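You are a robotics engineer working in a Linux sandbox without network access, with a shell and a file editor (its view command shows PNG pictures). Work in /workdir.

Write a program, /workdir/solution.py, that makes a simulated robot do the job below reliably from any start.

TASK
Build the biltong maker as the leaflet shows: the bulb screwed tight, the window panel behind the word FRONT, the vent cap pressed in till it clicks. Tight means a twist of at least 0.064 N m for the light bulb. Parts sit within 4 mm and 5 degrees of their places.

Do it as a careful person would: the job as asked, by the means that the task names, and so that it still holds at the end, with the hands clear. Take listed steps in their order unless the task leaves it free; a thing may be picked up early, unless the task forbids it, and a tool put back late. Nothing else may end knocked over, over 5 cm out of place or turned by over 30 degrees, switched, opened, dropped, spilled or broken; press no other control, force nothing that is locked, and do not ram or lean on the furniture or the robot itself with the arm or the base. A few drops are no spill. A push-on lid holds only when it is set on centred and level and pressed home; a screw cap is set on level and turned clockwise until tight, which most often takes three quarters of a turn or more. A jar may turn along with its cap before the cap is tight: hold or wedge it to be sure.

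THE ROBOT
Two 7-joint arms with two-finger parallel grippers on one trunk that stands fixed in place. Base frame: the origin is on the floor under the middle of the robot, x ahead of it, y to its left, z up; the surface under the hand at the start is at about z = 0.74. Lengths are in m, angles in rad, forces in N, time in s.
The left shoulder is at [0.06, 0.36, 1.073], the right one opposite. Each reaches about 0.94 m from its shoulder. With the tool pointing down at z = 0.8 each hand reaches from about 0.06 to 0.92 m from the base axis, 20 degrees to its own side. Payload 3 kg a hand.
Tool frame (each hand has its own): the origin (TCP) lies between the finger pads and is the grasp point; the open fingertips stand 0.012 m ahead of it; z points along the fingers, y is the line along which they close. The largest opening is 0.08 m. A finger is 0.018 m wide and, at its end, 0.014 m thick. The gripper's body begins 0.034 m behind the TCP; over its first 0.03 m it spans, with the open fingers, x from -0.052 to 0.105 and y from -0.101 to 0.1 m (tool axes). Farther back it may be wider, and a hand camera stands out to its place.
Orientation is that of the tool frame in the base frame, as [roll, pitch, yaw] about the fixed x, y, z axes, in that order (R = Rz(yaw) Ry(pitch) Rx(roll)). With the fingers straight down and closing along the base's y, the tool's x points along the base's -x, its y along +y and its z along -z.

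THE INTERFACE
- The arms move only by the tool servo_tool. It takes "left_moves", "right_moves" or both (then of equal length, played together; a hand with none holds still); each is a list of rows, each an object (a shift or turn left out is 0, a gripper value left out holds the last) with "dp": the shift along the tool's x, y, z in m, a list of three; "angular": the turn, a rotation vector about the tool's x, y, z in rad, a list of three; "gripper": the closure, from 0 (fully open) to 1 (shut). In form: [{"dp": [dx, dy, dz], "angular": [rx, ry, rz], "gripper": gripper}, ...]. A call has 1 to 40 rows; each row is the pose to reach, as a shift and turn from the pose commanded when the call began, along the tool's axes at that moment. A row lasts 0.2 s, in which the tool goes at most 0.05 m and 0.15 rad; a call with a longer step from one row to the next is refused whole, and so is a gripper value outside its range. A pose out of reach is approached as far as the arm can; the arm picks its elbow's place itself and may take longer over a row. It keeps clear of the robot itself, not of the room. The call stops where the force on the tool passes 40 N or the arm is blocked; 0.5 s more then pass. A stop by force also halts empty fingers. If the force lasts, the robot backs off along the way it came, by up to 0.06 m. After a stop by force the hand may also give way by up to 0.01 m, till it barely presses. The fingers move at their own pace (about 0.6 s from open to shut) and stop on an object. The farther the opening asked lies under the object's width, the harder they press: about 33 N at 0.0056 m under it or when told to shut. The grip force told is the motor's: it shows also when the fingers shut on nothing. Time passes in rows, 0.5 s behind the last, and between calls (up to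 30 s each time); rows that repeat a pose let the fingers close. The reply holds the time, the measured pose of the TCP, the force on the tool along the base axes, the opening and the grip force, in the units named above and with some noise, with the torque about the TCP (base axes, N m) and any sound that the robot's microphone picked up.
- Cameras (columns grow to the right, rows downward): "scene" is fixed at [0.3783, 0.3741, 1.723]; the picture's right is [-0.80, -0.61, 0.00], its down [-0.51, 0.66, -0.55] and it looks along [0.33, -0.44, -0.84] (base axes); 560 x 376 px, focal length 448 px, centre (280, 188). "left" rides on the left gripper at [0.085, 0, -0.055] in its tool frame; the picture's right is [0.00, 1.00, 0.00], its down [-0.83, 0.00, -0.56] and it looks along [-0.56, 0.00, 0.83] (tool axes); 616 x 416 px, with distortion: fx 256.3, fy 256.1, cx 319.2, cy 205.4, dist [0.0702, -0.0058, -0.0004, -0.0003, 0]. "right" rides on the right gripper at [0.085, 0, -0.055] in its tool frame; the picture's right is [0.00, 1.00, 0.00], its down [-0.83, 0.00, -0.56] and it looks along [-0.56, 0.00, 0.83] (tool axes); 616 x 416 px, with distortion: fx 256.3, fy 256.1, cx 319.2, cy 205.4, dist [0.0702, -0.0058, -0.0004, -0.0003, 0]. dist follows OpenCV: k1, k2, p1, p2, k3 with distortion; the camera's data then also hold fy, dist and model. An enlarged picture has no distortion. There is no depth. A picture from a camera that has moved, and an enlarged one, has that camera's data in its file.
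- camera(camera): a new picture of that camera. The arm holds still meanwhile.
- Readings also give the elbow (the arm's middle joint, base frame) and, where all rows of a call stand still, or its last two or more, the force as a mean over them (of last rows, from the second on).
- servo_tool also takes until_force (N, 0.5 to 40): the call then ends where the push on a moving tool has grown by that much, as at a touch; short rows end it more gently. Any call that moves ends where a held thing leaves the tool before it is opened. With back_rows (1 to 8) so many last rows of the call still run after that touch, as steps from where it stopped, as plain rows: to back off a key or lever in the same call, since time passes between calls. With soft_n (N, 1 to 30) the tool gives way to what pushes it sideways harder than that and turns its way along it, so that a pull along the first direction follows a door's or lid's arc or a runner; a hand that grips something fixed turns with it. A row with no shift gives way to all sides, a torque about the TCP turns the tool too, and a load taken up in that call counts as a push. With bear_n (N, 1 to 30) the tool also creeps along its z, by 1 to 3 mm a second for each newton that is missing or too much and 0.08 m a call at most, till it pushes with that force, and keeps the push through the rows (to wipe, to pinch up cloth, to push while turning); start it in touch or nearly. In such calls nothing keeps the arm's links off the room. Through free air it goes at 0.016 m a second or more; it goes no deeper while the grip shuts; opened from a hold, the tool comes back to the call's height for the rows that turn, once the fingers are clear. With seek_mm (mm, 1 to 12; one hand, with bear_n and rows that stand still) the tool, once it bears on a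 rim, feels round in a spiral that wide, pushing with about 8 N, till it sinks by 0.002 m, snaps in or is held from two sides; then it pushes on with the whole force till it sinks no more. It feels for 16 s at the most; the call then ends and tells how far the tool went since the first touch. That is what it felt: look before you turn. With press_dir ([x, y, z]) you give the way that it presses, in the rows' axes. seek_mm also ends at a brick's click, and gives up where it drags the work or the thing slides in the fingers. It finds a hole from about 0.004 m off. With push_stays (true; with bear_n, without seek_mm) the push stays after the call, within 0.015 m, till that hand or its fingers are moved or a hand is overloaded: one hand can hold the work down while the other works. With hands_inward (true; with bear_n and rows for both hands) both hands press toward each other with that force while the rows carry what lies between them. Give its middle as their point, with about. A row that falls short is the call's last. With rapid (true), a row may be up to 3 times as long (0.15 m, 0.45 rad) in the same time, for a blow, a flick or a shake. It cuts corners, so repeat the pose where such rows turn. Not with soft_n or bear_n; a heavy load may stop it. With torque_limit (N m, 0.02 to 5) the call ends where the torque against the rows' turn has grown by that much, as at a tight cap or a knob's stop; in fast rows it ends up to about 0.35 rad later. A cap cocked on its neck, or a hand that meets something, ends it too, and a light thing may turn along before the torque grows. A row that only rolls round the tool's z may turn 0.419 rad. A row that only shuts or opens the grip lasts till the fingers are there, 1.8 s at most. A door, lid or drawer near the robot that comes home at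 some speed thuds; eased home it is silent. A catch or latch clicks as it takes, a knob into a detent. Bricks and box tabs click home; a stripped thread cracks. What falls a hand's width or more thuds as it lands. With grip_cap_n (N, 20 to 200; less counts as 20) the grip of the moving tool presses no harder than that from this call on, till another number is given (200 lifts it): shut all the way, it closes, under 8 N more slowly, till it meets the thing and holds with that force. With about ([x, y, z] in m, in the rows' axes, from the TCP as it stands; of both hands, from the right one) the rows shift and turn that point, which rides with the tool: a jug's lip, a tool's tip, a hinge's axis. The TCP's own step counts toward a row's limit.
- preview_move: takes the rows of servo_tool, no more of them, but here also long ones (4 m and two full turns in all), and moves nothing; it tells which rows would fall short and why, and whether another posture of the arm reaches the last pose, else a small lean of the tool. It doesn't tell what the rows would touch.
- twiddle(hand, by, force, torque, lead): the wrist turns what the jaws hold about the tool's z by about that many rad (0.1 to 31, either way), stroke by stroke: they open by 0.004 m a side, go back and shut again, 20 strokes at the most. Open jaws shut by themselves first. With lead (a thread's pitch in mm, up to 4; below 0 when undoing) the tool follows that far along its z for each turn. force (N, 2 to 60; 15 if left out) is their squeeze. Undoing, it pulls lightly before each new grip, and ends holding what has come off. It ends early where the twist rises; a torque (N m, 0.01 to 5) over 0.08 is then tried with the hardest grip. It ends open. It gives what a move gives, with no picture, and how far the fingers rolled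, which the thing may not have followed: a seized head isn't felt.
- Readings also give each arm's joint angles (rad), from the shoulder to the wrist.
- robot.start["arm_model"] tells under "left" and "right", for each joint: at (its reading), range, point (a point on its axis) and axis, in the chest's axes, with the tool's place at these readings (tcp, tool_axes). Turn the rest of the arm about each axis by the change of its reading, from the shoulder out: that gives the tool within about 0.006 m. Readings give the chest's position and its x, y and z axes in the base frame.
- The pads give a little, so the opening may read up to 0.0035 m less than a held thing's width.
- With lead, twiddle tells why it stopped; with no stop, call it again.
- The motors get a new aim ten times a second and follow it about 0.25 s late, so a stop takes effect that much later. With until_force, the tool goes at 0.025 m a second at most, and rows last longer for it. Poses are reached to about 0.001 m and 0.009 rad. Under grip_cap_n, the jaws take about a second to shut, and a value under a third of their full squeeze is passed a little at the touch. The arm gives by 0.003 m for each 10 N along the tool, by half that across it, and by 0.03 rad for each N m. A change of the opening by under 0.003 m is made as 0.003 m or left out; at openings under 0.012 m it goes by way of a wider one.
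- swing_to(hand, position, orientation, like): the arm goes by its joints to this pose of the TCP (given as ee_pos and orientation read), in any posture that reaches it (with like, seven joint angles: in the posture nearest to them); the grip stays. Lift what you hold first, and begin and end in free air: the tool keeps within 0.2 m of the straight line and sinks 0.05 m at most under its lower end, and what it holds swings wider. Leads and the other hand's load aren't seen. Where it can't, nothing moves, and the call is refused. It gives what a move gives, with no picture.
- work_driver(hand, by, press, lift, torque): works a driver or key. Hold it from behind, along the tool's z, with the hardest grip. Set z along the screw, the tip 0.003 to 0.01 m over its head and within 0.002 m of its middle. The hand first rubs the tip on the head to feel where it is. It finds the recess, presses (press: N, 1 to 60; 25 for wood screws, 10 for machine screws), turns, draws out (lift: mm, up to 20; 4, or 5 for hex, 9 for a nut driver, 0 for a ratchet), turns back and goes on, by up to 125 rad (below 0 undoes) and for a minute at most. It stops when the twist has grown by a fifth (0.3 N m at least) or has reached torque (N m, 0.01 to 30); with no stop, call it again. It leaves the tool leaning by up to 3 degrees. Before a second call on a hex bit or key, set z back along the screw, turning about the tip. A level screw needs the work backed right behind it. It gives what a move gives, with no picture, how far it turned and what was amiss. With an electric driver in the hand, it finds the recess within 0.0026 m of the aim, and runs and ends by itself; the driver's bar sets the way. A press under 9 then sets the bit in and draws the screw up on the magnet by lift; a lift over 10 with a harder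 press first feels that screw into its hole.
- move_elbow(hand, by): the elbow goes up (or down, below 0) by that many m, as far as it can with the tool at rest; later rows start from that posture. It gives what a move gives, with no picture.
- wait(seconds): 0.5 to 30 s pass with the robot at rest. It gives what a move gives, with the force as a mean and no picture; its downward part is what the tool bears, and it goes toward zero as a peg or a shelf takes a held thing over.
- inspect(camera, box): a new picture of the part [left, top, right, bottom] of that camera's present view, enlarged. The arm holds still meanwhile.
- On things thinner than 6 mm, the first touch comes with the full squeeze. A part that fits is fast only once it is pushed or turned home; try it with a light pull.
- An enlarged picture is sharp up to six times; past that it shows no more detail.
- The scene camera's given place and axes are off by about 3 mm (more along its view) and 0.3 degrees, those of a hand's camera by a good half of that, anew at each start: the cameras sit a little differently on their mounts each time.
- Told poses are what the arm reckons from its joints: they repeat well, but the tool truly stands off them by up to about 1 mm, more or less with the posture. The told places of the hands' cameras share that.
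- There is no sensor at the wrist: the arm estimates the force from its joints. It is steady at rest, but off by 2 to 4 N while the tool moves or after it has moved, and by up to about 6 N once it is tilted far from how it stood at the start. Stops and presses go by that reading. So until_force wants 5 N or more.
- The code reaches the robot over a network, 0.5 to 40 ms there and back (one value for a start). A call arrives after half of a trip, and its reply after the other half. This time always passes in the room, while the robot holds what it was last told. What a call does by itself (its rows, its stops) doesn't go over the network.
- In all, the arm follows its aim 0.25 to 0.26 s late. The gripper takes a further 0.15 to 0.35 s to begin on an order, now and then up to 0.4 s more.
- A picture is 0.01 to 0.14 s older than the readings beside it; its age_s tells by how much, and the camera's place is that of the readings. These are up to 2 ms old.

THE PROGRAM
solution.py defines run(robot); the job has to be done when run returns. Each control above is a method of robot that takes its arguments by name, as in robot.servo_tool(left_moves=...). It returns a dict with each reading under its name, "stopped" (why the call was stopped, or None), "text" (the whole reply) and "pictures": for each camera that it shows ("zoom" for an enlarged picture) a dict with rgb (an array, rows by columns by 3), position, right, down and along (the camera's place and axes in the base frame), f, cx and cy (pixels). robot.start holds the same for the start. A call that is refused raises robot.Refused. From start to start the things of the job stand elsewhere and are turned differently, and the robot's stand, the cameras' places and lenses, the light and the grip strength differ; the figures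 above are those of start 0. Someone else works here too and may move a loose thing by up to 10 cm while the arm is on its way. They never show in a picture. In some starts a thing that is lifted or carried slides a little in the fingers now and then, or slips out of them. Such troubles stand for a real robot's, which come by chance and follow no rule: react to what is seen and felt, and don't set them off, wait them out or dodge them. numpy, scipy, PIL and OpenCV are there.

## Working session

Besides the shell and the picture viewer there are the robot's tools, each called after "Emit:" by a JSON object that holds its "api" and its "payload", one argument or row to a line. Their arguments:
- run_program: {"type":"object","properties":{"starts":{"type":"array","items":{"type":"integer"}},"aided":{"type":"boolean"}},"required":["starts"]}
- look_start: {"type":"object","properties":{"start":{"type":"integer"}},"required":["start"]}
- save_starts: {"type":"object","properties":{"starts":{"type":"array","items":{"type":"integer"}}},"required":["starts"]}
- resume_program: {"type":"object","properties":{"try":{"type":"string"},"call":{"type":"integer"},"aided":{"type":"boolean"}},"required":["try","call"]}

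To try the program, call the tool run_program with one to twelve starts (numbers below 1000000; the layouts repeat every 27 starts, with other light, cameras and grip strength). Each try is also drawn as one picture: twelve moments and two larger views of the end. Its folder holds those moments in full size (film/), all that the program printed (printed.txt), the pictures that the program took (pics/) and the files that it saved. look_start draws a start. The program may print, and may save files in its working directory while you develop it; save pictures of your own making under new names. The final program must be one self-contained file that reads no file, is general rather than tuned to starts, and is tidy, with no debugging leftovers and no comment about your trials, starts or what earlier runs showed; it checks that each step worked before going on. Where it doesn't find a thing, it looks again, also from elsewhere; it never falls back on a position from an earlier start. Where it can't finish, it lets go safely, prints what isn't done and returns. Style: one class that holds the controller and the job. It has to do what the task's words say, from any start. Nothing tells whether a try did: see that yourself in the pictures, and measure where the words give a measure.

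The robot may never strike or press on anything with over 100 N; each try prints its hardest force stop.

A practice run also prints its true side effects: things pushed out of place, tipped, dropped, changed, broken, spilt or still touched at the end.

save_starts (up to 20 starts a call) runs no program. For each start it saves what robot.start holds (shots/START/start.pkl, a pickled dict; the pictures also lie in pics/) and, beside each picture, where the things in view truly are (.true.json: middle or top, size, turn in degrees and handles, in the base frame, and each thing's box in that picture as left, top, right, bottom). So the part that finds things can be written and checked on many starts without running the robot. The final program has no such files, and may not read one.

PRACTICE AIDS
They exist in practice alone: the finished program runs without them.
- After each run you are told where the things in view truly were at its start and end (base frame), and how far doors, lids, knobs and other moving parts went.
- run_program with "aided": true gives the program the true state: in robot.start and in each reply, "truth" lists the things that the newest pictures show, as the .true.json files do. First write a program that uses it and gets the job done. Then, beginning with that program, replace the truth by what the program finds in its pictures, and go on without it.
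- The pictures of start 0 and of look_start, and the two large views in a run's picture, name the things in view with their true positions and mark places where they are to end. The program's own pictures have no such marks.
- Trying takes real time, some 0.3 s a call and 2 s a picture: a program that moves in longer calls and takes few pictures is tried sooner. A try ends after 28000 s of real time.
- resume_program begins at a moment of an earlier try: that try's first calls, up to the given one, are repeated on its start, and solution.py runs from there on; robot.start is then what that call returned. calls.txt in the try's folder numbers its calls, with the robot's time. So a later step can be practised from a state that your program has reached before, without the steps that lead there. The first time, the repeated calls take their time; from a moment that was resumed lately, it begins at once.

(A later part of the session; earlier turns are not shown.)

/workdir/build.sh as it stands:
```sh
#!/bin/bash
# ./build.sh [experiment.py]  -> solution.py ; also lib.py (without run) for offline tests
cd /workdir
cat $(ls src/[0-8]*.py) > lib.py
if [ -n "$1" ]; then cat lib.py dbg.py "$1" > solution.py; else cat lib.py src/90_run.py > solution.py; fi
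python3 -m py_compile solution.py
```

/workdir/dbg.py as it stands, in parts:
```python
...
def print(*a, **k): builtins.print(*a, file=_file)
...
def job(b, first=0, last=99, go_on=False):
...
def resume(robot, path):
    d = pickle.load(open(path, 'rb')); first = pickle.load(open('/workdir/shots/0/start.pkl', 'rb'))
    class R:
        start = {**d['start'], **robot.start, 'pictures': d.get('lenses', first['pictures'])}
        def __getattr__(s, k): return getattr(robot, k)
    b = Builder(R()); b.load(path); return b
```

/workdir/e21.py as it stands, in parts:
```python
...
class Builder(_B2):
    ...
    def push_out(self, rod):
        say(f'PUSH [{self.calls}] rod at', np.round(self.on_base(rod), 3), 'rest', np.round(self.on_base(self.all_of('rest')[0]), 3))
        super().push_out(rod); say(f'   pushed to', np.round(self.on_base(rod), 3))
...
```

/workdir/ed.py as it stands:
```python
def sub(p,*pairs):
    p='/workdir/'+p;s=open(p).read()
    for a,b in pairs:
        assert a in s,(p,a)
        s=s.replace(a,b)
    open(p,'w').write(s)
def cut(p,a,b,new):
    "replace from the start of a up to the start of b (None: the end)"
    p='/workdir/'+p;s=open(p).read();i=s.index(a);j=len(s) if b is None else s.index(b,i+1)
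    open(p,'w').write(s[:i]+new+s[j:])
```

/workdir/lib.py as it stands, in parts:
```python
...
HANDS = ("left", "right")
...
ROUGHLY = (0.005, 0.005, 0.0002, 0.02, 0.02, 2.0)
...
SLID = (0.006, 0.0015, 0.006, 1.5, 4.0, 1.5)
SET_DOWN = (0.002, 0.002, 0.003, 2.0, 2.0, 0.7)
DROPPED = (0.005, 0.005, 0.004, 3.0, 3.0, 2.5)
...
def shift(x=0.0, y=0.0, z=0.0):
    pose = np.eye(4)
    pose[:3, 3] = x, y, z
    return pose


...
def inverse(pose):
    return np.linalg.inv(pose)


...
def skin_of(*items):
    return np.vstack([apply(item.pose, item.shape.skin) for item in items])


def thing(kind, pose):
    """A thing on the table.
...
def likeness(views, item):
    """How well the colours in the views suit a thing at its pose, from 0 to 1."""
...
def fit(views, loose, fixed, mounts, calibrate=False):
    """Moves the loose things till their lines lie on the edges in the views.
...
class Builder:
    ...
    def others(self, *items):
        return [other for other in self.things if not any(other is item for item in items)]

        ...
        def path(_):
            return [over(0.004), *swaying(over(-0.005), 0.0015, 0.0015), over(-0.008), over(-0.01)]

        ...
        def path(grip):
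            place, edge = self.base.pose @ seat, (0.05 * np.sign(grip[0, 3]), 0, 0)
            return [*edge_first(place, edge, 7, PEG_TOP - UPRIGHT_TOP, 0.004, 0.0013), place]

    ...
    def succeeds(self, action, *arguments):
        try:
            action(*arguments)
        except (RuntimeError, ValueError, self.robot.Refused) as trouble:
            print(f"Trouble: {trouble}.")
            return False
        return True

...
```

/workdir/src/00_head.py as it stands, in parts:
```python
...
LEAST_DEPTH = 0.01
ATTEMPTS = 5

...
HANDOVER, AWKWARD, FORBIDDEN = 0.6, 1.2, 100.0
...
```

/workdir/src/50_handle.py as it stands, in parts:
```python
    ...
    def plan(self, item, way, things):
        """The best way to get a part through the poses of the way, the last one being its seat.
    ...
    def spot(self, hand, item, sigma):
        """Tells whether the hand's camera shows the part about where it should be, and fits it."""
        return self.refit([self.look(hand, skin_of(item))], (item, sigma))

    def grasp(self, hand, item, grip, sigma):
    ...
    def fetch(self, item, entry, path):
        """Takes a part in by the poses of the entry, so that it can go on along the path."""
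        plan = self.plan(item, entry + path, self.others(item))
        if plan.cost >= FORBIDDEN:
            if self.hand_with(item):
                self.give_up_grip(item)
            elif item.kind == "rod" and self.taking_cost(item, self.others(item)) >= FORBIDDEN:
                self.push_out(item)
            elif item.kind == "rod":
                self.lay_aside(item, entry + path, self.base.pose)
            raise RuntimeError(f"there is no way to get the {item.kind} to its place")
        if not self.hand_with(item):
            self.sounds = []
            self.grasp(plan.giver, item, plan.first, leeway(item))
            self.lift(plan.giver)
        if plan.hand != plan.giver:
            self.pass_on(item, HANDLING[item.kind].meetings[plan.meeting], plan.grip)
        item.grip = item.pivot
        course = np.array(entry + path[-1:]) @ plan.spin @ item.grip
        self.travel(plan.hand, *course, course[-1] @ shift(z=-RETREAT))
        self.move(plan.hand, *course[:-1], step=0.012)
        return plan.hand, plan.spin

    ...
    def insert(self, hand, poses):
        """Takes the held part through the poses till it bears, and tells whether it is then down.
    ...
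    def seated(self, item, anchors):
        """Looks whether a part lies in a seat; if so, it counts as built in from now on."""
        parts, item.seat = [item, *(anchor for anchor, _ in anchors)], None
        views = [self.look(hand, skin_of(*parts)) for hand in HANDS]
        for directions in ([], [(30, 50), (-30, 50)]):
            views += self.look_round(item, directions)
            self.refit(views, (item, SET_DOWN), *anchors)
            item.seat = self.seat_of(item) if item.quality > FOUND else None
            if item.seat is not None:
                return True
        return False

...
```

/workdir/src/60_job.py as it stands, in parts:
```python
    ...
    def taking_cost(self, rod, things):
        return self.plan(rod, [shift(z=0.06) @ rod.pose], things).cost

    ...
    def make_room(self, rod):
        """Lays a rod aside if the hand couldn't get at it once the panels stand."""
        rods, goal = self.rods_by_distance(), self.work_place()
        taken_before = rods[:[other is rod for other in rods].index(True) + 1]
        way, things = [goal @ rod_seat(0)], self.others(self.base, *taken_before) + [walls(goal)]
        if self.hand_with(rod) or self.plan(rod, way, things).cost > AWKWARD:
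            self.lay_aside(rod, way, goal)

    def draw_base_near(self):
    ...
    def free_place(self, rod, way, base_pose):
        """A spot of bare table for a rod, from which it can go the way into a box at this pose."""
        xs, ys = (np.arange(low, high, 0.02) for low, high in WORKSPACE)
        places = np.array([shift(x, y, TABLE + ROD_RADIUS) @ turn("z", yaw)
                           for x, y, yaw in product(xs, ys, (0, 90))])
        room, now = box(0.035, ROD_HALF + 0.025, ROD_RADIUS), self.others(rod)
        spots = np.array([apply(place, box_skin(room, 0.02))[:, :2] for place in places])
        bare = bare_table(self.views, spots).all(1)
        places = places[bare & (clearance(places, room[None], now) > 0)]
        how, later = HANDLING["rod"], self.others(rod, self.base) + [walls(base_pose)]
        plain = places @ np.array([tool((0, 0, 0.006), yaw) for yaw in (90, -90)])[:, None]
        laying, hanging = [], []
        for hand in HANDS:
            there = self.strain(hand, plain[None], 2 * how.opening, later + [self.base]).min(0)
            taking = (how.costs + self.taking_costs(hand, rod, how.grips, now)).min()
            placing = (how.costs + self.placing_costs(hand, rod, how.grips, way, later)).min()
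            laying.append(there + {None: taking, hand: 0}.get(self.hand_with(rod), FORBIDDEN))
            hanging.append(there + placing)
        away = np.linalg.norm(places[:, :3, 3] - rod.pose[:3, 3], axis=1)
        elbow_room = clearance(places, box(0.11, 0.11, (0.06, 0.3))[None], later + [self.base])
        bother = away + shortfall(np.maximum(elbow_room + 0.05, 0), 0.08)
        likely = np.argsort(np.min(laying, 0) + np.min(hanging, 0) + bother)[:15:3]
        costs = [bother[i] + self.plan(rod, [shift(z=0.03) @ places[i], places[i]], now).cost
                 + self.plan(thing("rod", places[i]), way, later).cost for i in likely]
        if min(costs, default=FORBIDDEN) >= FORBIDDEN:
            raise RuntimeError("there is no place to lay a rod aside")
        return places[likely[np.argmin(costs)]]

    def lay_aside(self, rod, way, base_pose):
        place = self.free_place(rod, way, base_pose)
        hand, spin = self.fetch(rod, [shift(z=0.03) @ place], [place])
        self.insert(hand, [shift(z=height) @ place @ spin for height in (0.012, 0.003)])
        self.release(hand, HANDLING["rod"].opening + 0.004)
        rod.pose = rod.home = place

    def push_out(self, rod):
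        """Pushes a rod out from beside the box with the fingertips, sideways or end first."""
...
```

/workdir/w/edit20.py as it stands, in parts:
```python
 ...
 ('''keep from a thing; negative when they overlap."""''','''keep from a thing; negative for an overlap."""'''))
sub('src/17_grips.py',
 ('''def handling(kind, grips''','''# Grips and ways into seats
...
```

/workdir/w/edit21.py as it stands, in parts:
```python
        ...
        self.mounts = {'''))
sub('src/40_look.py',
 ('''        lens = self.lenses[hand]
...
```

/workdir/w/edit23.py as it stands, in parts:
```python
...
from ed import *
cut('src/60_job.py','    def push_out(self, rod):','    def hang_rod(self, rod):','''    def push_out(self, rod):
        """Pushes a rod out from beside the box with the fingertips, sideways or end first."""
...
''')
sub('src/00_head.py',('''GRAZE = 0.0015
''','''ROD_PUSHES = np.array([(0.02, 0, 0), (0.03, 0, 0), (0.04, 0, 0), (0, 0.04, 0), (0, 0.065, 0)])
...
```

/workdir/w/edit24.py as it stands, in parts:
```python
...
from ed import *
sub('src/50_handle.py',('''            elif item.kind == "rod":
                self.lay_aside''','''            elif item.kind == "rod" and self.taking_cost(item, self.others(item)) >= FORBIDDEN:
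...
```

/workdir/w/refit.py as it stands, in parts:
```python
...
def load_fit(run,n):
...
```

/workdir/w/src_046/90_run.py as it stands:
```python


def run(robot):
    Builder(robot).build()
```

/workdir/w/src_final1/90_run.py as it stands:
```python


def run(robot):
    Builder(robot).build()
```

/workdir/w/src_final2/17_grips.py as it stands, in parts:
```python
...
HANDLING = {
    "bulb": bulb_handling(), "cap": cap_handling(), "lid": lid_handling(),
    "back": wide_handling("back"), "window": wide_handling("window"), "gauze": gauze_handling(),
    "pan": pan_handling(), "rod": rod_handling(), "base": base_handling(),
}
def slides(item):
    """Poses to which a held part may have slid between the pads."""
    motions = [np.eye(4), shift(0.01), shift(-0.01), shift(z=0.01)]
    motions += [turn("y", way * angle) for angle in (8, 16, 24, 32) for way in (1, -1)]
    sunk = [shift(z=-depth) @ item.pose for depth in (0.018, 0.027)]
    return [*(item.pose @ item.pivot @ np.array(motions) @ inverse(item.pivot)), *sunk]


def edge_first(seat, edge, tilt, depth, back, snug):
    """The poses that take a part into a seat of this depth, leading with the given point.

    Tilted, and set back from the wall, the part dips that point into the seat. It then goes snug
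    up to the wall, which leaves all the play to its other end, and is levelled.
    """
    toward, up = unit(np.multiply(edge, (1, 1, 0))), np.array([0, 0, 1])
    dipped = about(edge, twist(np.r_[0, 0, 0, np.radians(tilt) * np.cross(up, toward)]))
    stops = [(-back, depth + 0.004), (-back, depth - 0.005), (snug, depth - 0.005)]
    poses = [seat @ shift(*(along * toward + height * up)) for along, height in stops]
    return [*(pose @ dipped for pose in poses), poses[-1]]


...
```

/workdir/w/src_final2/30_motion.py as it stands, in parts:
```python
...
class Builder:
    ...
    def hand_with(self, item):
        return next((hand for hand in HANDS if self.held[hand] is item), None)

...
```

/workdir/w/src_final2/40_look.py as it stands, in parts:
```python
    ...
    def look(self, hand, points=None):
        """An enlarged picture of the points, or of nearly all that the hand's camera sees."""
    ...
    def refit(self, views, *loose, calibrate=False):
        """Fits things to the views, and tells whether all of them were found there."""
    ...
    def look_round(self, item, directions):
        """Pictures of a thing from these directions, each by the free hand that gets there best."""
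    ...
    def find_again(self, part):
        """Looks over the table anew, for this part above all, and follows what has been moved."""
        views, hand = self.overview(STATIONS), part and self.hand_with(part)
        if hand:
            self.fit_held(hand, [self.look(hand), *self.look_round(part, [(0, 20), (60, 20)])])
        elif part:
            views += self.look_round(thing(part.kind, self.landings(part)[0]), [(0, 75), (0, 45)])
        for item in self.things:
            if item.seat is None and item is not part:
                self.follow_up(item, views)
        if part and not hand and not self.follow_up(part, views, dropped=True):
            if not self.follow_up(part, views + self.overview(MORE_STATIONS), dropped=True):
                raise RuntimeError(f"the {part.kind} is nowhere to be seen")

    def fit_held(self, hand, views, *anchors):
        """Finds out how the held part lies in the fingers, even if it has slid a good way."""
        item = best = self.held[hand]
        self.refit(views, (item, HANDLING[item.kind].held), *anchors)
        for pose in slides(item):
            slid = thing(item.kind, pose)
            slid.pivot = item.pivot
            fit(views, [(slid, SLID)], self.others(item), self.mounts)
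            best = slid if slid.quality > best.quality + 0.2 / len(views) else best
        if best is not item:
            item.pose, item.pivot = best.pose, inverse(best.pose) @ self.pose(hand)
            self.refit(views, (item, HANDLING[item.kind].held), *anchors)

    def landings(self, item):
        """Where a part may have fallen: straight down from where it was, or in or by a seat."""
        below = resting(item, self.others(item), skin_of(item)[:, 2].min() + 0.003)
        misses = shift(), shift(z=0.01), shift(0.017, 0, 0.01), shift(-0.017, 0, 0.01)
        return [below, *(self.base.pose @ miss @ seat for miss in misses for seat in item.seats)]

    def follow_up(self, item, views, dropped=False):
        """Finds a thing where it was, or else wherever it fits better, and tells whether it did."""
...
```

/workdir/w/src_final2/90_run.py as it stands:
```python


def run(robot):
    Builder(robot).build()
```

View /workdir/w/a.png

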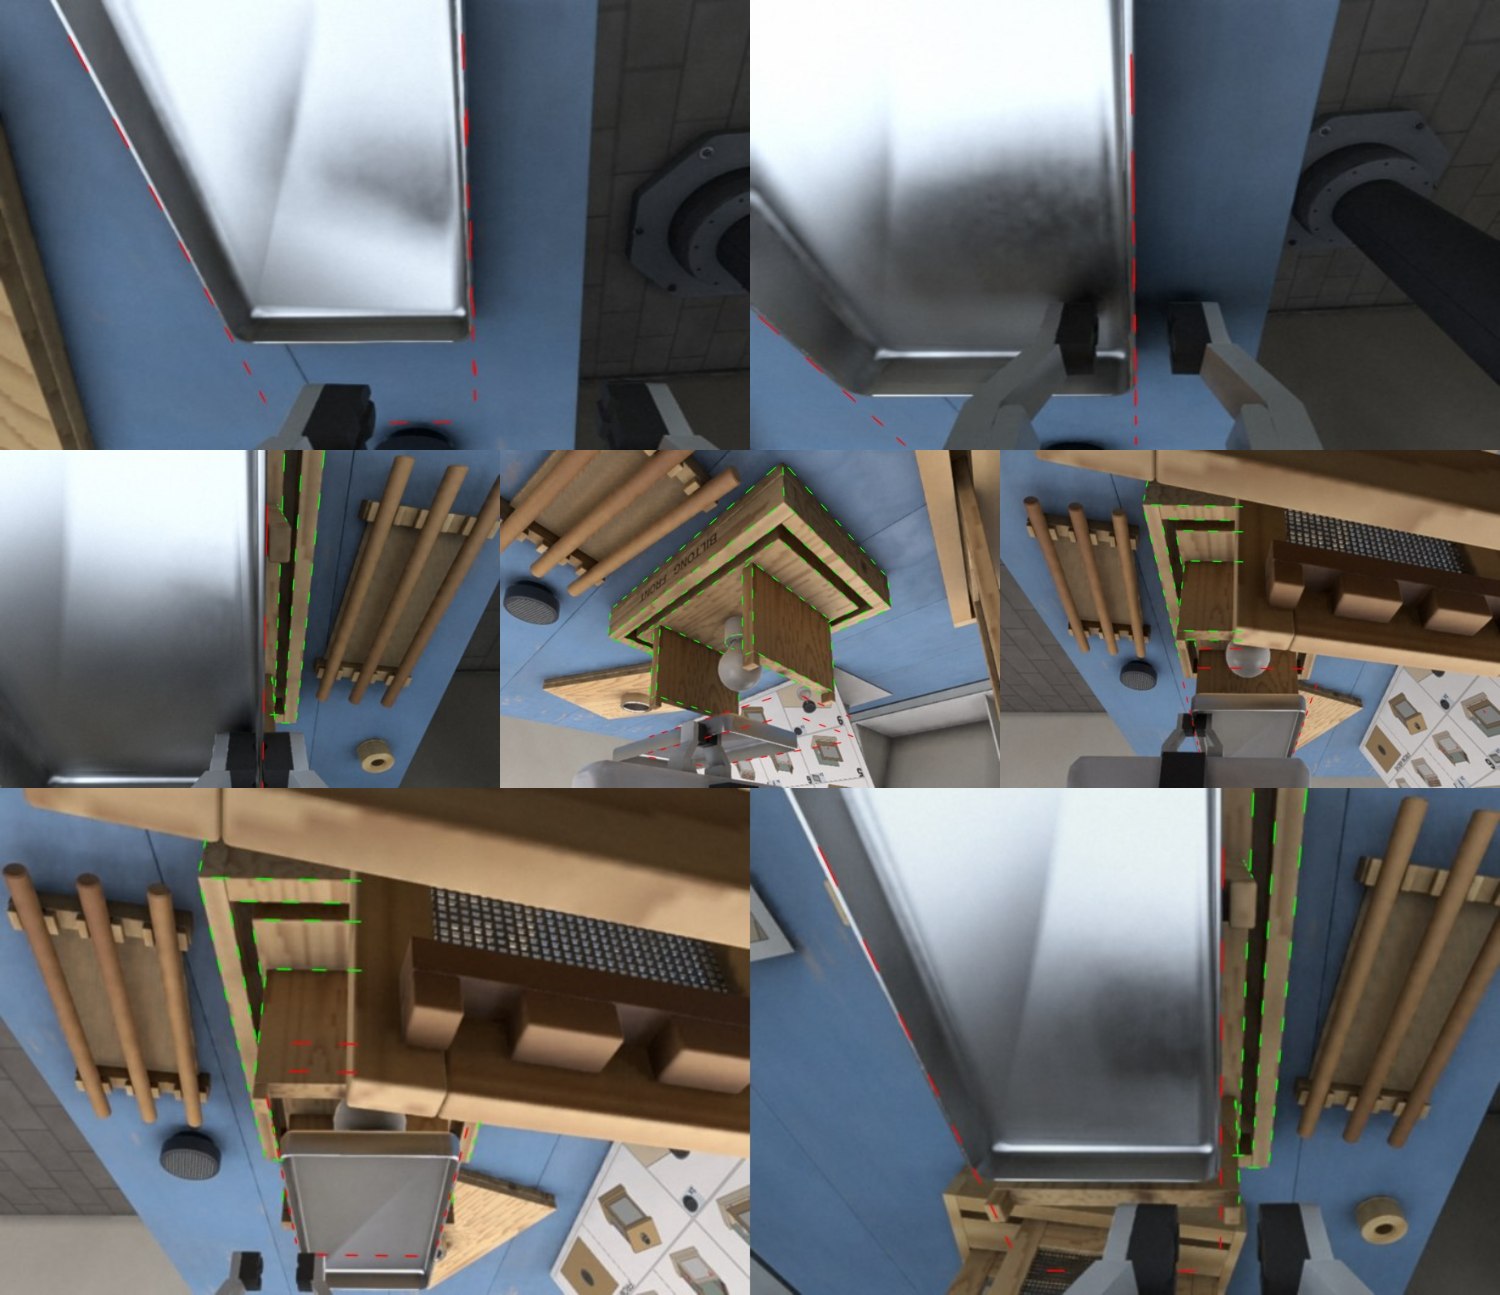

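```bash
cd /workdir && cat > w/edit25.py <<'E'
import sys; sys.path.insert(0,'/workdir')
from ed import *
sub('src/17_grips.py',
('''def edge_first(seat''','''def lengthwise(item):
    """Poses in which a long part would show most of its edges where it shows them now."""
    steps = (-4, -3, -2, -1, 1, 2, 3, 4) if item.kind in ("pan", "rod") else ()
    return [item.pose @ shift(y=0.025 * step) for step in steps]


def edge_first(seat'''))
cut('src/40_look.py','    def fit_held(','    def landings(','''    def fits_elsewhere(self, views, item, poses, sigma):
        """Takes a part to be near one of these poses if it clearly fits better there."""
        rivals = [thing(item.kind, pose) for pose in poses]
        for rival in rivals:
            rival.pivot = inverse(rival.pose) @ item.pose @ item.pivot
            fit(views, [(rival, sigma)], self.others(item), self.mounts)
        best = max([item, *rivals], key=lambda one: one.quality - 0.2 / len(views) * (one is not item))
        item.pose = best.pose
        return best is not item

    def fit_held(self, hand, views, *anchors):
        """Finds out how the held part lies in the fingers, even if it has slid a good way."""
        item = self.held[hand]
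        self.refit(views, (item, HANDLING[item.kind].held), *anchors)
        if self.fits_elsewhere(views, item, slides(item) + lengthwise(item), SLID):
            item.pivot = inverse(item.pose) @ self.pose(hand)
            self.refit(views, (item, HANDLING[item.kind].held), *anchors)

''')
sub('src/40_look.py',('''        best = max([item, *rivals], key=lambda one: one.quality - 0.2 / len(views) * (one is not item))
''','''        lead = 0.2 / len(views)
        best = max([item, *rivals], key=lambda option: option.quality + lead * (option is item))
'''))
sub('src/50_handle.py',
('''        return self.refit([self.look(hand, skin_of(item))], (item, sigma))
''','''        views = [self.look(hand, skin_of(item))]
        return (self.refit(views, (item, sigma))
                and not self.fits_elsewhere(views, item, lengthwise(item), ROUGHLY))
'''),
('''            self.refit(views, (item, SET_DOWN), *anchors)
            item.seat''','''            self.refit(views, (item, SET_DOWN), *anchors)
            if self.fits_elsewhere(views, item, lengthwise(item), DROPPED):
                self.refit(views, (item, SET_DOWN), *anchors)
            item.seat'''))
E
python3 w/edit25.py && ./build.sh && cat > w/q2.py <<'E'
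from refit import *
import time
run='/workdir/runs/049_start121'
for n,sig in ((8,ROUGHLY),(9,ROUGHLY),(10,SLID),(11,DROPPED)):
    V,loose,fixed,mounts=load_fit(run,n)
    for v in V: v.gains=getattr(v,'gains',np.ones(3)); v.maps={}; v.known=None
    item=loose[0][0]; fit(V,loose,fixed,mounts); others=fixed+[a for a,_ in loose[1:]]
    t=time.process_time(); out=[]
    for pose in lengthwise(item):
        h=thing(item.kind,pose); h.pivot=inverse(pose)@item.pose@item.pivot
        fit(V,[(h,sig)],others,dict(mounts)); out.append((round(h.quality,2),round(1000*(inverse(item.pose)@h.pose)[1,3]),round(likeness(V,h),2)))
    print(n,len(V),round(item.quality,2),round(likeness(V,item),2),[tuple(map(float,o)) for o in out],round(time.process_time()-t,1))
E
cd w && OMP_NUM_THREADS=1 python3 q2.py; cat ../off.py | head -30
```

```text
8 1 0.37 0.69 [(0.26, -100.0, 0.6200000047683716), (0.5, -77.0, 0.6499999761581421), (0.56, -61.0, 0.7300000190734863), (0.31, -25.0, 0.699999988079071), (0.22, 24.0, 0.6800000071525574), (0.16, 49.0, 0.6100000143051147), (0.15, 77.0, 0.5600000023841858), (0.05, 101.0, 0.5)] 0.1
9 1 0.4 0.53 [(0.54, -97.0, 0.5099999904632568), (0.56, -76.0, 0.5299999713897705), (0.47, -50.0, 0.5400000214576721), (0.43, -23.0, 0.5299999713897705), (0.33, 25.0, 0.5299999713897705), (0.34, 50.0, 0.49000000953674316), (0.2, 78.0, 0.4300000071525574), (0.29, 102.0, 0.4000000059604645)] 0.1
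10 3 0.35 0.49 [(0.35, -92.0, 0.46000000834465027), (0.46, -68.0, 0.47999998927116394), (0.56, -62.0, 0.49000000953674316), (0.37, -34.0, 0.5), (0.24, 21.0, 0.47999998927116394), (0.25, 43.0, 0.4399999976158142), (0.22, 77.0, 0.36000001430511475), (0.29, 104.0, 0.33000001311302185)] 0.4
11 2 0.36 0.55 [(0.44, -84.0, 0.5899999737739563), (0.54, -65.0, 0.6399999856948853), (0.55, -48.0, 0.5899999737739563), (0.48, -26.0, 0.550000011920929), (0.34, 24.0, 0.4399999976158142), (0.26, 49.0, 0.47999998927116394), (0.36, 81.0, 0.3199999928474426), (0.38, 111.0, 0.33000001311302185)] 0.3
"offline helpers: a Builder on a kinematic fake robot"
import sys,pickle,os,glob
sys.path.insert(0,'/workdir')
src=open('/workdir/lib.py').read()+open('/workdir/dbg.py').read().replace("open('log.txt', 'w', buffering=1)","sys.stdout")
exec(compile(src,'sol','exec'),globals())
class Fake:
    Refused=ValueError
    def __init__(s,start):
        s.start=dict(start);s.now=dict(start);s.now['text']='';s.now['stopped']=None;s.paths=[]
    def T(s,h): return shift(*s.now[h+'_ee_pos'])@turn('xyz',np.degrees(s.now[h+'_orientation']))
    def put(s,h,T):
        s.now[h+'_ee_pos']=T[:3,3].tolist();s.now[h+'_orientation']=Rotation.from_matrix(T[:3,:3]).as_euler('xyz').tolist()
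    def servo_tool(s,left_moves=None,right_moves=None,**k):
        for h,rows in(('left',left_moves),('right',right_moves)):
            if not rows: continue
            assert len(rows)<=40
            A=s.T(h);prev=np.eye(4)
            for r in rows:
                D=twist(np.r_[r.get('dp',[0,0,0]),r.get('angular',[0,0,0])]);e=untwist(inverse(prev)@D);prev=D
                assert np.linalg.norm(e[:3])<=0.05 and np.linalg.norm(e[3:])<=0.15,e
                if 'gripper' in r: s.now[h+'_width']=0.08*(1-r['gripper'])
            s.put(h,A@D);s.now['t']+=0.2*len(rows)+0.5
        return dict(s.now)
def offline(path):
    d=pickle.load(open(path,'rb'));st=dict(d['start']);st['pictures']=pickle.load(open('/workdir/shots/0/start.pkl','rb'))['pictures']
    b=Builder(Fake(st));b.load(path);return b
def last(s): return sorted(glob.glob(f'/workdir/runs/*_start{s}'))[-1]
```

```bash
cd /workdir && cat > w/edit26.py <<'E'
import sys; sys.path.insert(0,'/workdir')
from ed import *
sub('src/50_handle.py',
('''            elif item.kind == "rod" and self.taking_cost(item, self.others(item)) >= FORBIDDEN:
                self.push_out(item)
            elif item.kind == "rod":
                self.lay_aside(item, entry + path, self.base.pose)
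''','''            elif item.kind == "rod" and not self.lay_aside(item, entry + path, self.base.pose):
                self.push_out(item)
'''))
sub('src/60_job.py',
('''        if self.hand_with(rod) or self.plan(rod, way, things).cost > AWKWARD:
            self.lay_aside(rod, way, goal)
''','''        to_move = self.hand_with(rod) or self.plan(rod, way, things).cost > AWKWARD
        if to_move and not self.lay_aside(rod, way, goal):
            raise RuntimeError("there is no place to lay a rod aside")
'''),
('''        if min(costs, default=FORBIDDEN) >= FORBIDDEN:
            raise RuntimeError("there is no place to lay a rod aside")
        return places[likely[np.argmin(costs)]]

    def lay_aside(self, rod, way, base_pose):
        place = self.free_place(rod, way, base_pose)
''','''        feasible = min(costs, default=FORBIDDEN) < FORBIDDEN
        return places[likely[np.argmin(costs)]] if feasible else None

    def lay_aside(self, rod, way, base_pose):
        """Lays a rod on a free spot, and tells whether there was one that it could be taken to."""
        place = self.free_place(rod, way, base_pose)
        if place is None:
            return False
'''),
('''        rod.pose = rod.home = place
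''','''        rod.pose = rod.home = place
        return True
'''))
sub('src/40_look.py',
('''        for item in self.things:
            if item.seat is None and item is not part:
                self.follow_up(item, views)
''','''        if not self.follow_up(self.base, views):
            if not self.follow_up(self.base, self.look_round(self.base, [(30, 45), (-30, 45)])):
                raise RuntimeError("the base is nowhere to be seen")
        for item in self.others(self.base, part):
            if item.seat is None:
                self.follow_up(item, views)
'''))
sub('src/00_head.py',('ATTEMPTS = 5','ATTEMPTS = 6'))
E
python3 w/edit26.py && ./build.sh && awk 'length>100' solution.py; sed -n 1,130p src/30_motion.py; cat e21.py; sed -n 118,160p dbg.py
```

```text
def wide_seat(end):
    """The seat of the back panel (1) or the window (-1) in the base's frame."""
    return shift(end * GROOVE_X, 0, GROOVE_FLOOR) @ turn("z", -90 * end)


def gauze_seat(end):
    return shift(0, end * GROOVE_Y, GROOVE_FLOOR) @ turn("z", 90 + 90 * end)


def rod_seat(notch):
    return shift(notch * NOTCH_PITCH, 0, GROOVE_FLOOR + NOTCH_FLOOR + ROD_RADIUS)


def walls(base_pose):
    """The room that the four panels will take, with some to spare."""
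    return obstacle(base_pose, *(corners for side in (1, -1) for corners in (
        box((side * 0.063, side * 0.082), 0.122, (0, BOX_TOP)),
        box(0.082, (side * 0.09, side * 0.122), (0, BOX_TOP)))))


CLUTTER = obstacle(np.eye(4), box((0.4, 2), 2, (0, TABLE + COLLAR_TOP)))


class Builder:
    """The robot's controller, what it knows of the table, and the steps of the job."""

    def __init__(self, robot):
        self.robot, self.now = robot, robot.start
        chest = shift(*self.now["chest position"])
        chest[:3, :3] = np.transpose(self.now["chest axes"])
        self.models = {hand: {**self.now["arm_model"][hand], "chest": chest} for hand in HANDS}
        self.shoulders = {hand: apply(chest, self.models[hand]["point"][0]) for hand in HANDS}
        self.lenses = self.now["pictures"]
        self.gains = {hand: white_balance(self.lenses[hand], self.width(hand)) for hand in HANDS}
        self.mounts = {hand: np.eye(4) for hand in HANDS}
        self.held = dict.fromkeys(HANDS)
        self.courses = {hand: [] for hand in HANDS}
        self.room = [obstacle(np.eye(4), box((0.4, 2), 2, (0, TABLE - GRAZE)))]
        self.things = []
        self.base = self.base_start = None
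        self.views = []
        self.passes = {}
        self.dead_ends = []
        self.sounds = []
        self.random = np.random.default_rng(0)

    # Moving

    def call(self, name, **arguments):
        """Uses a control, keeps its readings, and notices when a held part is gone."""
        reply = getattr(self.robot, name)(**arguments)
        self.now = {**self.now, **reply}
        self.sounds += [line for line in reply["text"].splitlines() if line.startswith("heard")]
        for hand, item in self.held.items():
            if item:
                item.pose = self.pose(hand) @ inverse(item.pivot)
                if (self.width(hand) < min(HANDLING[item.kind].width, 2 * PANEL_HALF) / 2
                        or "left the tool" in (reply.get("stopped") or "")):
                    self.forget_hold(hand)
                    raise RuntimeError(f"the {item.kind} slipped out of the fingers")
        return reply

    def forget_hold(self, hand):
        if self.held[hand]:
            self.held[hand].pivot, self.held[hand] = np.eye(4), None

    def hand_with(self, item):
        return next((hand for hand in HANDS if self.held[hand] is item), None)

    def pose(self, hand):
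        angles = np.degrees(self.now[hand + "_orientation"])
        return shift(*self.now[hand + "_ee_pos"]) @ turn("xyz", angles)

    def width(self, hand):
        return self.now[hand + "_width"]

    def joints(self, hand):
        return np.array(self.now[hand + "_joint angles"])

    def others(self, *items):
        return [other for other in self.things if not any(other is item for item in items)]

    def arm(self, hand):
        """The hand and its arm where they are, as obstacles."""
        _, points, axes = linkage(self.models[hand], self.joints(hand))
        upper = frames(points[[1]], axes[[3]], unit(points[[3]] - points[1]))
        links = [(self.pose(hand)[None], hand_boxes(self.width(hand))),
                 *links_at(hand, self.models[hand], [self.joints(hand)]),
                 (upper, [box(0.07, 0.07, (-0.07, UPPER_ARM))])]
        return [obstacle(poses[0], *boxes) for poses, boxes in links]

    def arm_at(self, hand, *poses):
        """The hand and its arm at each of the tool poses, with the elbow up, as obstacles."""
        return [obstacle(place, *boxes)
                for places, boxes in self.limbs(hand, np.array(poses)) for place in places]

    def limbs(self, hand, poses):
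        return [(poses, hand_boxes(OPEN)), *arm_links(hand, self.shoulders[hand], poses)[1]]

    def margins(self, hand, poses, width, things, load=None):
        """For each tool pose: the reach to spare, and the clearance of arm and fingers or load."""
        spare, links = arm_links(hand, self.shoulders[hand], poses)
        things, boxes = things + self.room, hand_boxes(width)
        body = [clearance(poses, boxes[:5], things)]
        body += [clearance(places, corners, things) for places, corners in links]
        tip = clearance(poses, boxes[5:], things)
        if load:
            tip = np.minimum(tip, clearance(poses @ inverse(load.pivot), load.shape.boxes, things))
        return spare, np.min(body, axis=0), tip

    def follow(self, hand, path, width=None, **options):
        """Sends the tool through the poses, one to a row, and tells whether it got through."""
        grip = {} if width is None else {"gripper": float(np.clip(1 - width / OPEN, 0, 1))}
        for first in range(0, len(path), 40):
            part = path[first:first + 40]
            steps = [untwist(inverse(self.pose(hand)) @ pose).tolist() for pose in part]
            rows = [{"dp": step[:3], "angular": step[3:], **grip} for step in steps]
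            self.call("servo_tool", **{hand + "_moves": rows}, **options)
            if self.now["stopped"] or distance(self.pose(hand), part[-1]) > 10:
                return False
        return True

    def move(self, hand, *goals, step=None, **options):
        """Moves the tool straight from goal to goal."""
        stops = [tool_angles(hand, pose) for pose in (self.pose(hand), *goals)]
        step = step or (0.022 if self.held[hand] else 0.038)
        return self.follow(hand, path_through(stops, step, ease=True), **options)

_B2 = Builder
class Builder(_B2):
    "leaves the rods on their rest, so that the panels get in the way of the hand"
    def make_room(self, rod): pass
    def push_out(self, rod):
        say(f'PUSH [{self.calls}] rod at', np.round(self.on_base(rod), 3), 'rest', np.round(self.on_base(self.all_of('rest')[0]), 3))
        super().push_out(rod); say(f'   pushed to', np.round(self.on_base(rod), 3))
def run(robot):
    b=Builder(robot); b.rise(); job(b, last=15, go_on=True)
    for hand in HANDS: b.succeeds(b.park, hand)
    if first <= 0: yield 0, b.survey, None
    if first <= 5:
        for k, (step, part) in enumerate(b.preparations(), 1):
            if k >= first: yield k, step, part
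    for k, (_, step, kind) in enumerate(b.steps(), 6):
        if k >= first: yield k, step, b.loose(kind)
def job(b, first=0, last=99, go_on=False):
    try:
        failed = []
        for k, step, part in all_steps(b, first):
            if k > last: return
            if not b.attempt(step, part):
                say('FAILED', NAMES[k]); failed.append(NAMES[k])
                if go_on and part and part.kind == 'rod': b.things = b.others(part)
                elif not 0 < k < 6: break
            b.mark('s%d' % k); print('====', NAMES[k])
        for hand in HANDS: b.succeeds(b.park, hand)
        say('failed:', failed, f'calls {b.calls} t {b.now["t"]:.0f}')
    except Exception: oops(); b.dump('crash.pkl')
def resume(robot, path):
    d = pickle.load(open(path, 'rb')); first = pickle.load(open('/workdir/shots/0/start.pkl', 'rb'))
    class R:
        start = {**d['start'], **robot.start, 'pictures': d.get('lenses', first['pictures'])}
        def __getattr__(s, k): return getattr(robot, k)
    b = Builder(R()); b.load(path); return b
```

```bash
cd /workdir && grep -i "pan" runs/049_start121/truth.txt | head; sed -n 48,70p runs/049_start121/log.txt | cut -c1-170; cat e19.py; sed -n 55,66p runs/049_start121/calls.txt | cut -c1-120; ls runs/049_start121
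```

```text
[4] back panel [0.831, 0.286, 0.866] yaw -12.0 tilt 2
[4] window panel [0.81, 0.185, 0.866] yaw -12.0 tilt 2
[4] gauze panel [0.822, 0.241, 0.865] yaw -12.0 tilt 2
[4] gauze panel [0.801, 0.139, 0.865] yaw -12.0 tilt 2
[4] drip pan [0.58, -0.377, 0.749] yaw -95.0 tilt 0
[10] panel holder [0.815, 0.207, 0.758] yaw -102.0 tilt 0
[63] drip pan [0.579, -0.436, 0.749] yaw -95.0 tilt 0
[67] drip pan [0.579, -0.44, 0.749] yaw -95.0 tilt 0
[75] drip pan [0.742, -0.136, 0.901] yaw -91.0 tilt 0
[85] drip pan [0.743, -0.135, 0.867] yaw -91.0 tilt 0
  [51] t=106 go right [ 0.75 -0.07  0.91  0.    0.   -0.  ] elbow y -0.27 sw 6 cpu 0.0
   [55] twiddle right: STOP=None F=[-2.6, -0.6, -0.4] w=0.0651 ['fingers rolled: 17.279', 'strokes: 7']
   [56] twiddle right: STOP=the twist at the wrist rose to the torque asked for F=[-1.3, -2.0, -2.4] w=0.0651 ['fingers rolled: 1.693', 'strokes: 3', 'stopped: the twist 
  [60] fit7 bulb [ 0.7444 -0.0699  0.7788] ypr [-0.05 -0.55 -0.13] q 0.54 moved [-0.8 -0.2 -0.1]mm [-0.13 -0.54 -0.  ]deg
  [60] fit7 base [ 0.7437 -0.07    0.7398] ypr [-0.88 -0.01 -0.  ] q 0.68 moved [-1.4 -0.2  0. ]mm [-0.   -0.   -0.83]deg
CONFIRM bulb True [ 0.6  0.  -0.1]mm [-0.12 -0.54  0.83]deg q 0.54
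==== s7 call 60 t=207
==== tight
PLAN pan cost 0.00 right [-50, 0, 18, 90, 0, 0] spin 0 cpu 0.1
  [62] t=212 go right [ 0.53 -0.37  0.83 84.58 -0.    0.  ] elbow y -0.38 sw 4 cpu 0.1
  [63] fit8 pan [ 0.5853 -0.3753  0.7399] ypr [-5.12  0.    0.  ] q 0.37 moved [ 5.6 -4.5 -0.1]mm [0.  0.  0.3]deg
  [67] fit9 pan [ 0.5854 -0.3753  0.7399] ypr [-4.77  0.    0.  ] q 0.40 moved [ 0. -0. -0.]mm [-0.    0.    0.35]deg
  [68] GRIP pan w 0.0024 f 26.8
   [71] servo_tool WIDTH right 0.0024 -> 0.0028
  [71] t=230 go right [ 0.69 -0.07  0.91 89.12 -0.01 -0.  ] elbow y -0.30 sw 13 cpu 0.3
  [74] t=235 go left [  0.57   0.1    1.01 -45.     0.    41.  ] elbow y 0.31 sw -0 cpu 0.0
  [76] t=238 go left [  0.74   0.15   1.06 -90.     0.    29.  ] elbow y 0.31 sw 1 cpu 0.1
  [78] fit10 pan [ 0.7438 -0.0715  0.8924] ypr [-1.36  0.56  0.24] q 0.35 moved [-1.1 -0.8 -0.7]mm [ 0.12  0.58 -0.26]deg
  [78] fit10 base [ 0.7437 -0.07    0.7398] ypr [-0.91 -0.01 -0.  ] q 0.76 moved [-0.  0.  0.]mm [-0.   -0.   -0.03]deg
  [78] SIGHT pan ok q 0.35 slid [0.6 0.9 0.2]mm [-0.58 -0.12  0.26]deg
  [82] insert -> True [-0.  -0.5 -0.1]mm [-0.33 -0.3  -0.17]deg
  [86] fit11 pan [ 0.7433 -0.0697  0.8558] ypr [-0.88 -0.35 -0.08] q 0.36 moved [-0.4  0.7 -2. ]mm [ 0.25 -0.04  0.19]deg
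  [86] fit11 base [ 0.7436 -0.0703  0.7398] ypr [-0.92 -0.01 -0.  ] q 0.80 moved [-0.1 -0.3  0. ]mm [-0.    0.   -0.01]deg
RUN,F,K='043_start124','fail2',17
def run(robot):
    b=resume(robot,f'/workdir/runs/{RUN}/{F}.pkl')
    cap=b.all_of('cap')[0]
    b.succeeds(b.find_again,cap)
    job(b,K)
55 177.8 s twiddle
56 204.1 s twiddle
57 205.4 s servo_tool
58 207.4 s servo_tool
59 207.4 s inspect
60 207.4 s inspect
61 209.1 s servo_tool
62 212.1 s servo_tool
63 212.1 s inspect
64 214.1 s servo_tool
65 216.2 s servo_tool
66 218.7 s servo_tool
calls.txt
fail1.pkl
fail2.pkl
fail3.pkl
fail4.pkl
fail5.pkl
fail6.pkl
film
film.png
fits
log.txt
pics
printed.txt
s0.pkl
s1.pkl
s10.pkl
s2.pkl
s3.pkl
s4.pkl
s5.pkl
s6.pkl
s7.pkl
s8.pkl
s9.pkl
solution.py
truth.txt
```

```bash
cd /workdir && cat > e22.py <<'E'
def run(robot):
    b=resume(robot,'/workdir/runs/049_start121/s7.pkl')
    job(b,8,last=9)
    for hand in HANDS: b.succeeds(b.park, hand)
E
./build.sh e22.py
```

```text
(no output)
```

Emit:
{"api": "resume_program", "payload": {
  "try": "049_start121",
  "call": 62,
  "aided": true
}}

```text
start 121: the program ran to its end; ended at 387 s after 78 calls; force stops 0; side effects: none; picture: runs/050_start121/film.png
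truly, at the start (base frame, m): back panel middle [0.831, 0.286, 0.866], turned -12.0 degrees; window panel middle [0.81, 0.185, 0.866], turned -12.0 degrees; gauze panel middle [0.822, 0.241, 0.865], turned -12.0 degrees; gauze panel middle [0.801, 0.139, 0.865], turned -12.0 degrees; drip pan middle [0.58, -0.377, 0.749], turned -95.0 degrees; hanging rod middle [0.549, -0.052, 0.76], turned -99.0 degrees; hanging rod middle [0.584, -0.057, 0.76], turned -99.0 degrees; hanging rod middle [0.619, -0.063, 0.76], turned -99.0 degrees; vented lid middle [0.8, -0.386, 0.758], turned -117.0 degrees; light bulb middle [0.551, 0.147, 0.78], turned -99.0 degrees; vent cap middle [0.584, -0.223, 0.752], turned -106.0 degrees; bulb stand middle [0.551, 0.147, 0.752], turned -99.0 degrees; rod rest middle [0.583, -0.057, 0.75], turned -99.0 degrees; panel holder middle [0.815, 0.207, 0.758], turned -102.0 degrees
truly, at the end (base frame, m): back panel middle [0.814, -0.071, 0.87], turned -91.0 degrees; window panel middle [0.81, 0.185, 0.866], turned -12.0 degrees; gauze panel middle [0.822, 0.241, 0.865], turned -12.0 degrees; gauze panel middle [0.801, 0.139, 0.865], turned -12.0 degrees; drip pan middle [0.743, -0.069, 0.867], turned -91.0 degrees; hanging rod middle [0.549, -0.052, 0.76], turned -99.0 degrees; hanging rod middle [0.584, -0.057, 0.76], turned -99.0 degrees; hanging rod middle [0.619, -0.063, 0.76], turned -99.0 degrees; vented lid middle [0.8, -0.386, 0.758], turned -117.0 degrees; light bulb middle [0.743, -0.07, 0.815], turned -99.0 degrees; vent cap middle [0.584, -0.223, 0.752], turned -106.0 degrees
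TROUBLE [62] the pan is not where it was seen
```

```bash
cd /workdir && cut -c1-170 runs/050_start121/log.txt | head -50; grep "drip" runs/050_start121/truth.txt
```

```text
PLAN pan cost 0.00 right [-50, 0, 18, 90, 0, 0] spin 0 cpu 0.1
  [61] t=213 go right [ 0.53 -0.37  0.83 84.58 -0.    0.  ] elbow y -0.38 sw 3 cpu 0.0
  [62] fit1 pan [ 0.5864 -0.3697  0.7399] ypr [-5.1  0.   0. ] q 0.43 moved [ 6.1  1.2 -0. ]mm [0.   0.   0.33]deg
TROUBLE [62] the pan is not where it was seen
  File "solution.py", line 2050, in lay_pan
    self.install(pan, [seat], entry, path, self.anchors(), [(30, 25), (90, 35)], (0.0015, 0, 0))
    ~~~~~~~~~~~~^^^^^^^^^^^^^^^^^^^^^^^^^^^^^^^^^^^^^^^^^^^^^^^^^^^^^^^^^^^^^^^^^^^^^^^^^^^^^^^^
  File "solution.py", line 1925, in install
    hand, spin = self.fetch(item, entry, path(np.eye(4)))
                 ~~~~~~~~~~^^^^^^^^^^^^^^^^^^^^^^^^^^^^^^
  File "solution.py", line 1871, in fetch
    self.grasp(plan.giver, item, plan.first, leeway(item))
    ~~~~~~~~~~^^^^^^^^^^^^^^^^^^^^^^^^^^^^^^^^^^^^^^^^^^^^
  File "solution.py", line 2428, in grasp
    super().grasp(hand, item, grip, sigma); print(f'  [{self.calls}] GRIP {item.kind} w {self.width(hand)} f {self.now[hand + "_finger_force"]}')
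    ~~~~~~~~~~~~~^^^^^^^^^^^^^^^^^^^^^^^^^

  [63] t=218 go left [ 0.6   0.27  1.23  0.    0.   -8.  ] elbow y 0.35 sw -1 cpu 0.1
  [65] t=221 go right [ 0.6  -0.4   1.23  0.    0.   -8.  ] elbow y -0.37 sw 0 cpu 0.1
  [67] t=224 go right [ 0.62 -0.1   1.23  0.    0.   -8.  ] elbow y -0.31 sw 7 cpu 0.0
  [69] t=228 go right [  0.55  -0.44   1.01   0.     0.   -19.  ] elbow y -0.38 sw 1 cpu 0.1
  [71] t=231 go right [ 0.45 -0.48  0.97 15.    0.    5.  ] elbow y -0.35 sw -1 cpu 0.0
  [72] follow_up True gauze [0.7999 0.1308 0.7479] ypr [-11.57   0.01  -1.79] q 0.57 moved [-0.5  0.3  0.1]mm [-0.04 -0.   -0.05]deg
  [72] follow_up True window [0.8101 0.1817 0.7474] ypr [-11.44   0.01  -1.62] q 0.60 moved [-0.5  0.8 -0. ]mm [ 0.12 -0.    0.04]deg
  [72] follow_up True gauze [0.8209 0.2322 0.7477] ypr [-11.46   0.01  -1.93] q 0.56 moved [-0.3  0.2  0.1]mm [-0.06  0.    0.02]deg
  [72] follow_up True back [0.8296 0.2829 0.7473] ypr [-11.48   0.05  -1.86] q 0.49 moved [-0.8  0.5  0.1]mm [0.17 0.   0.03]deg
  [72] SEARCH 1 pan
  [72] follow_up True pan [ 0.5799 -0.4385  0.7399] ypr [-5.07 -0.    0.  ] q 0.43 moved [-0.5  3.7 -0. ]mm [ 0. -0. -0.]deg
PLAN pan cost 0.00 right [-50, 0, 18, 90, 0, 0] spin 0 cpu 0.1
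  [73] t=243 go right [ 0.53 -0.43  0.83 84.93 -0.    0.  ] elbow y -0.39 sw 1 cpu 0.1
  [74] fit2 pan [ 0.5799 -0.4403  0.7399] ypr [-4.99 -0.    0.  ] q 0.63 moved [ 0.1 -1.7 -0. ]mm [0.   0.   0.08]deg
  [78] fit3 pan [ 0.5796 -0.4402  0.7399] ypr [-4.83 -0.    0.  ] q 0.63 moved [-0.3 -0.  -0. ]mm [0.   0.   0.16]deg
  [79] GRIP pan w 0.0024 f 26.8
  [82] t=262 go right [ 0.69 -0.07  0.91 89.12 -0.01 -0.  ] elbow y -0.29 sw 9 cpu 0.2
  [84] t=267 go left [  0.57   0.11   1.01 -45.     0.    41.  ] elbow y 0.31 sw -0 cpu 0.1
  [86] t=270 go left [  0.74   0.15   1.06 -90.     0.    29.  ] elbow y 0.32 sw -1 cpu 0.1
  [88] fit4 pan [ 0.7431 -0.0687  0.8905] ypr [-0.74  0.76 -0.19] q 0.52 moved [-0.5  1.4 -1.8]mm [0.03 0.67 0.3 ]deg
  [88] fit4 base [ 0.7434 -0.0701  0.7398] ypr [-0.89 -0.01 -0.  ] q 0.73 moved [-0.3 -0.1  0. ]mm [-0.    0.   -0.01]deg
  [88] fit5 pan [ 0.7424 -0.0707  0.8908] ypr [-1.1  1.  -0.3] q 0.58 moved [-0.   0.  -0.3]mm [-0.02 -0.04 -0.13]deg
  [88] fit5 base [ 0.7434 -0.0698  0.7398] ypr [-0.88 -0.01 -0.  ] q 0.73 moved [-0.   0.2  0. ]mm [0.   0.   0.01]deg
  [88] SIGHT pan ok q 0.58 slid [0.5 0.8 0.8]mm [-0.91  0.07  0.05]deg
  [92] insert -> True [ 0.6 -0.3 -0.3]mm [-0.07  0.02 -0.1 ]deg
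  [96] fit6 pan [ 0.7433 -0.0702  0.8562] ypr [-0.74  0.36  0.29] q 0.63 moved [-0.7 -0.1 -1.4]mm [0.36 0.34 0.24]deg
  [96] fit6 base [ 0.7436 -0.0701  0.7398] ypr [-0.87 -0.01 -0.  ] q 0.80 moved [ 0.2 -0.3  0. ]mm [0.   0.   0.01]deg
CONFIRM pan True [-0.3 -0.1 -1.6]mm [0.29 0.37 0.12]deg q 0.63
==== s8 call 96 t=284
==== pan
PLAN back cost 1.37 left [-50, 0, 215, 0, 0, 15] -> right [35, 0, 224, 180, 0, 30] spin 0 cpu 6.3
  [97] t=295 go left [  0.76   0.31   1.03 -11.48  -1.86  14.95] elbow y 0.32 sw 7 cpu 0.1
  [98] fit7 back [0.8303 0.2832 0.7475] ypr [-11.49   0.04  -1.84] q 0.47 moved [0.6 0.5 0.2]mm [ 0.02 -0.01 -0.01]deg
[62] drip pan [0.579, -0.44, 0.749] yaw -95.0 tilt 0
[85] drip pan [0.742, -0.07, 0.9] yaw -91.0 tilt 1
[95] drip pan [0.743, -0.069, 0.867] yaw -91.0 tilt 0
```

```bash
cd /workdir && ./build.sh e21.py && cp -r src w/src_pre3
```

```text
(no output)
```

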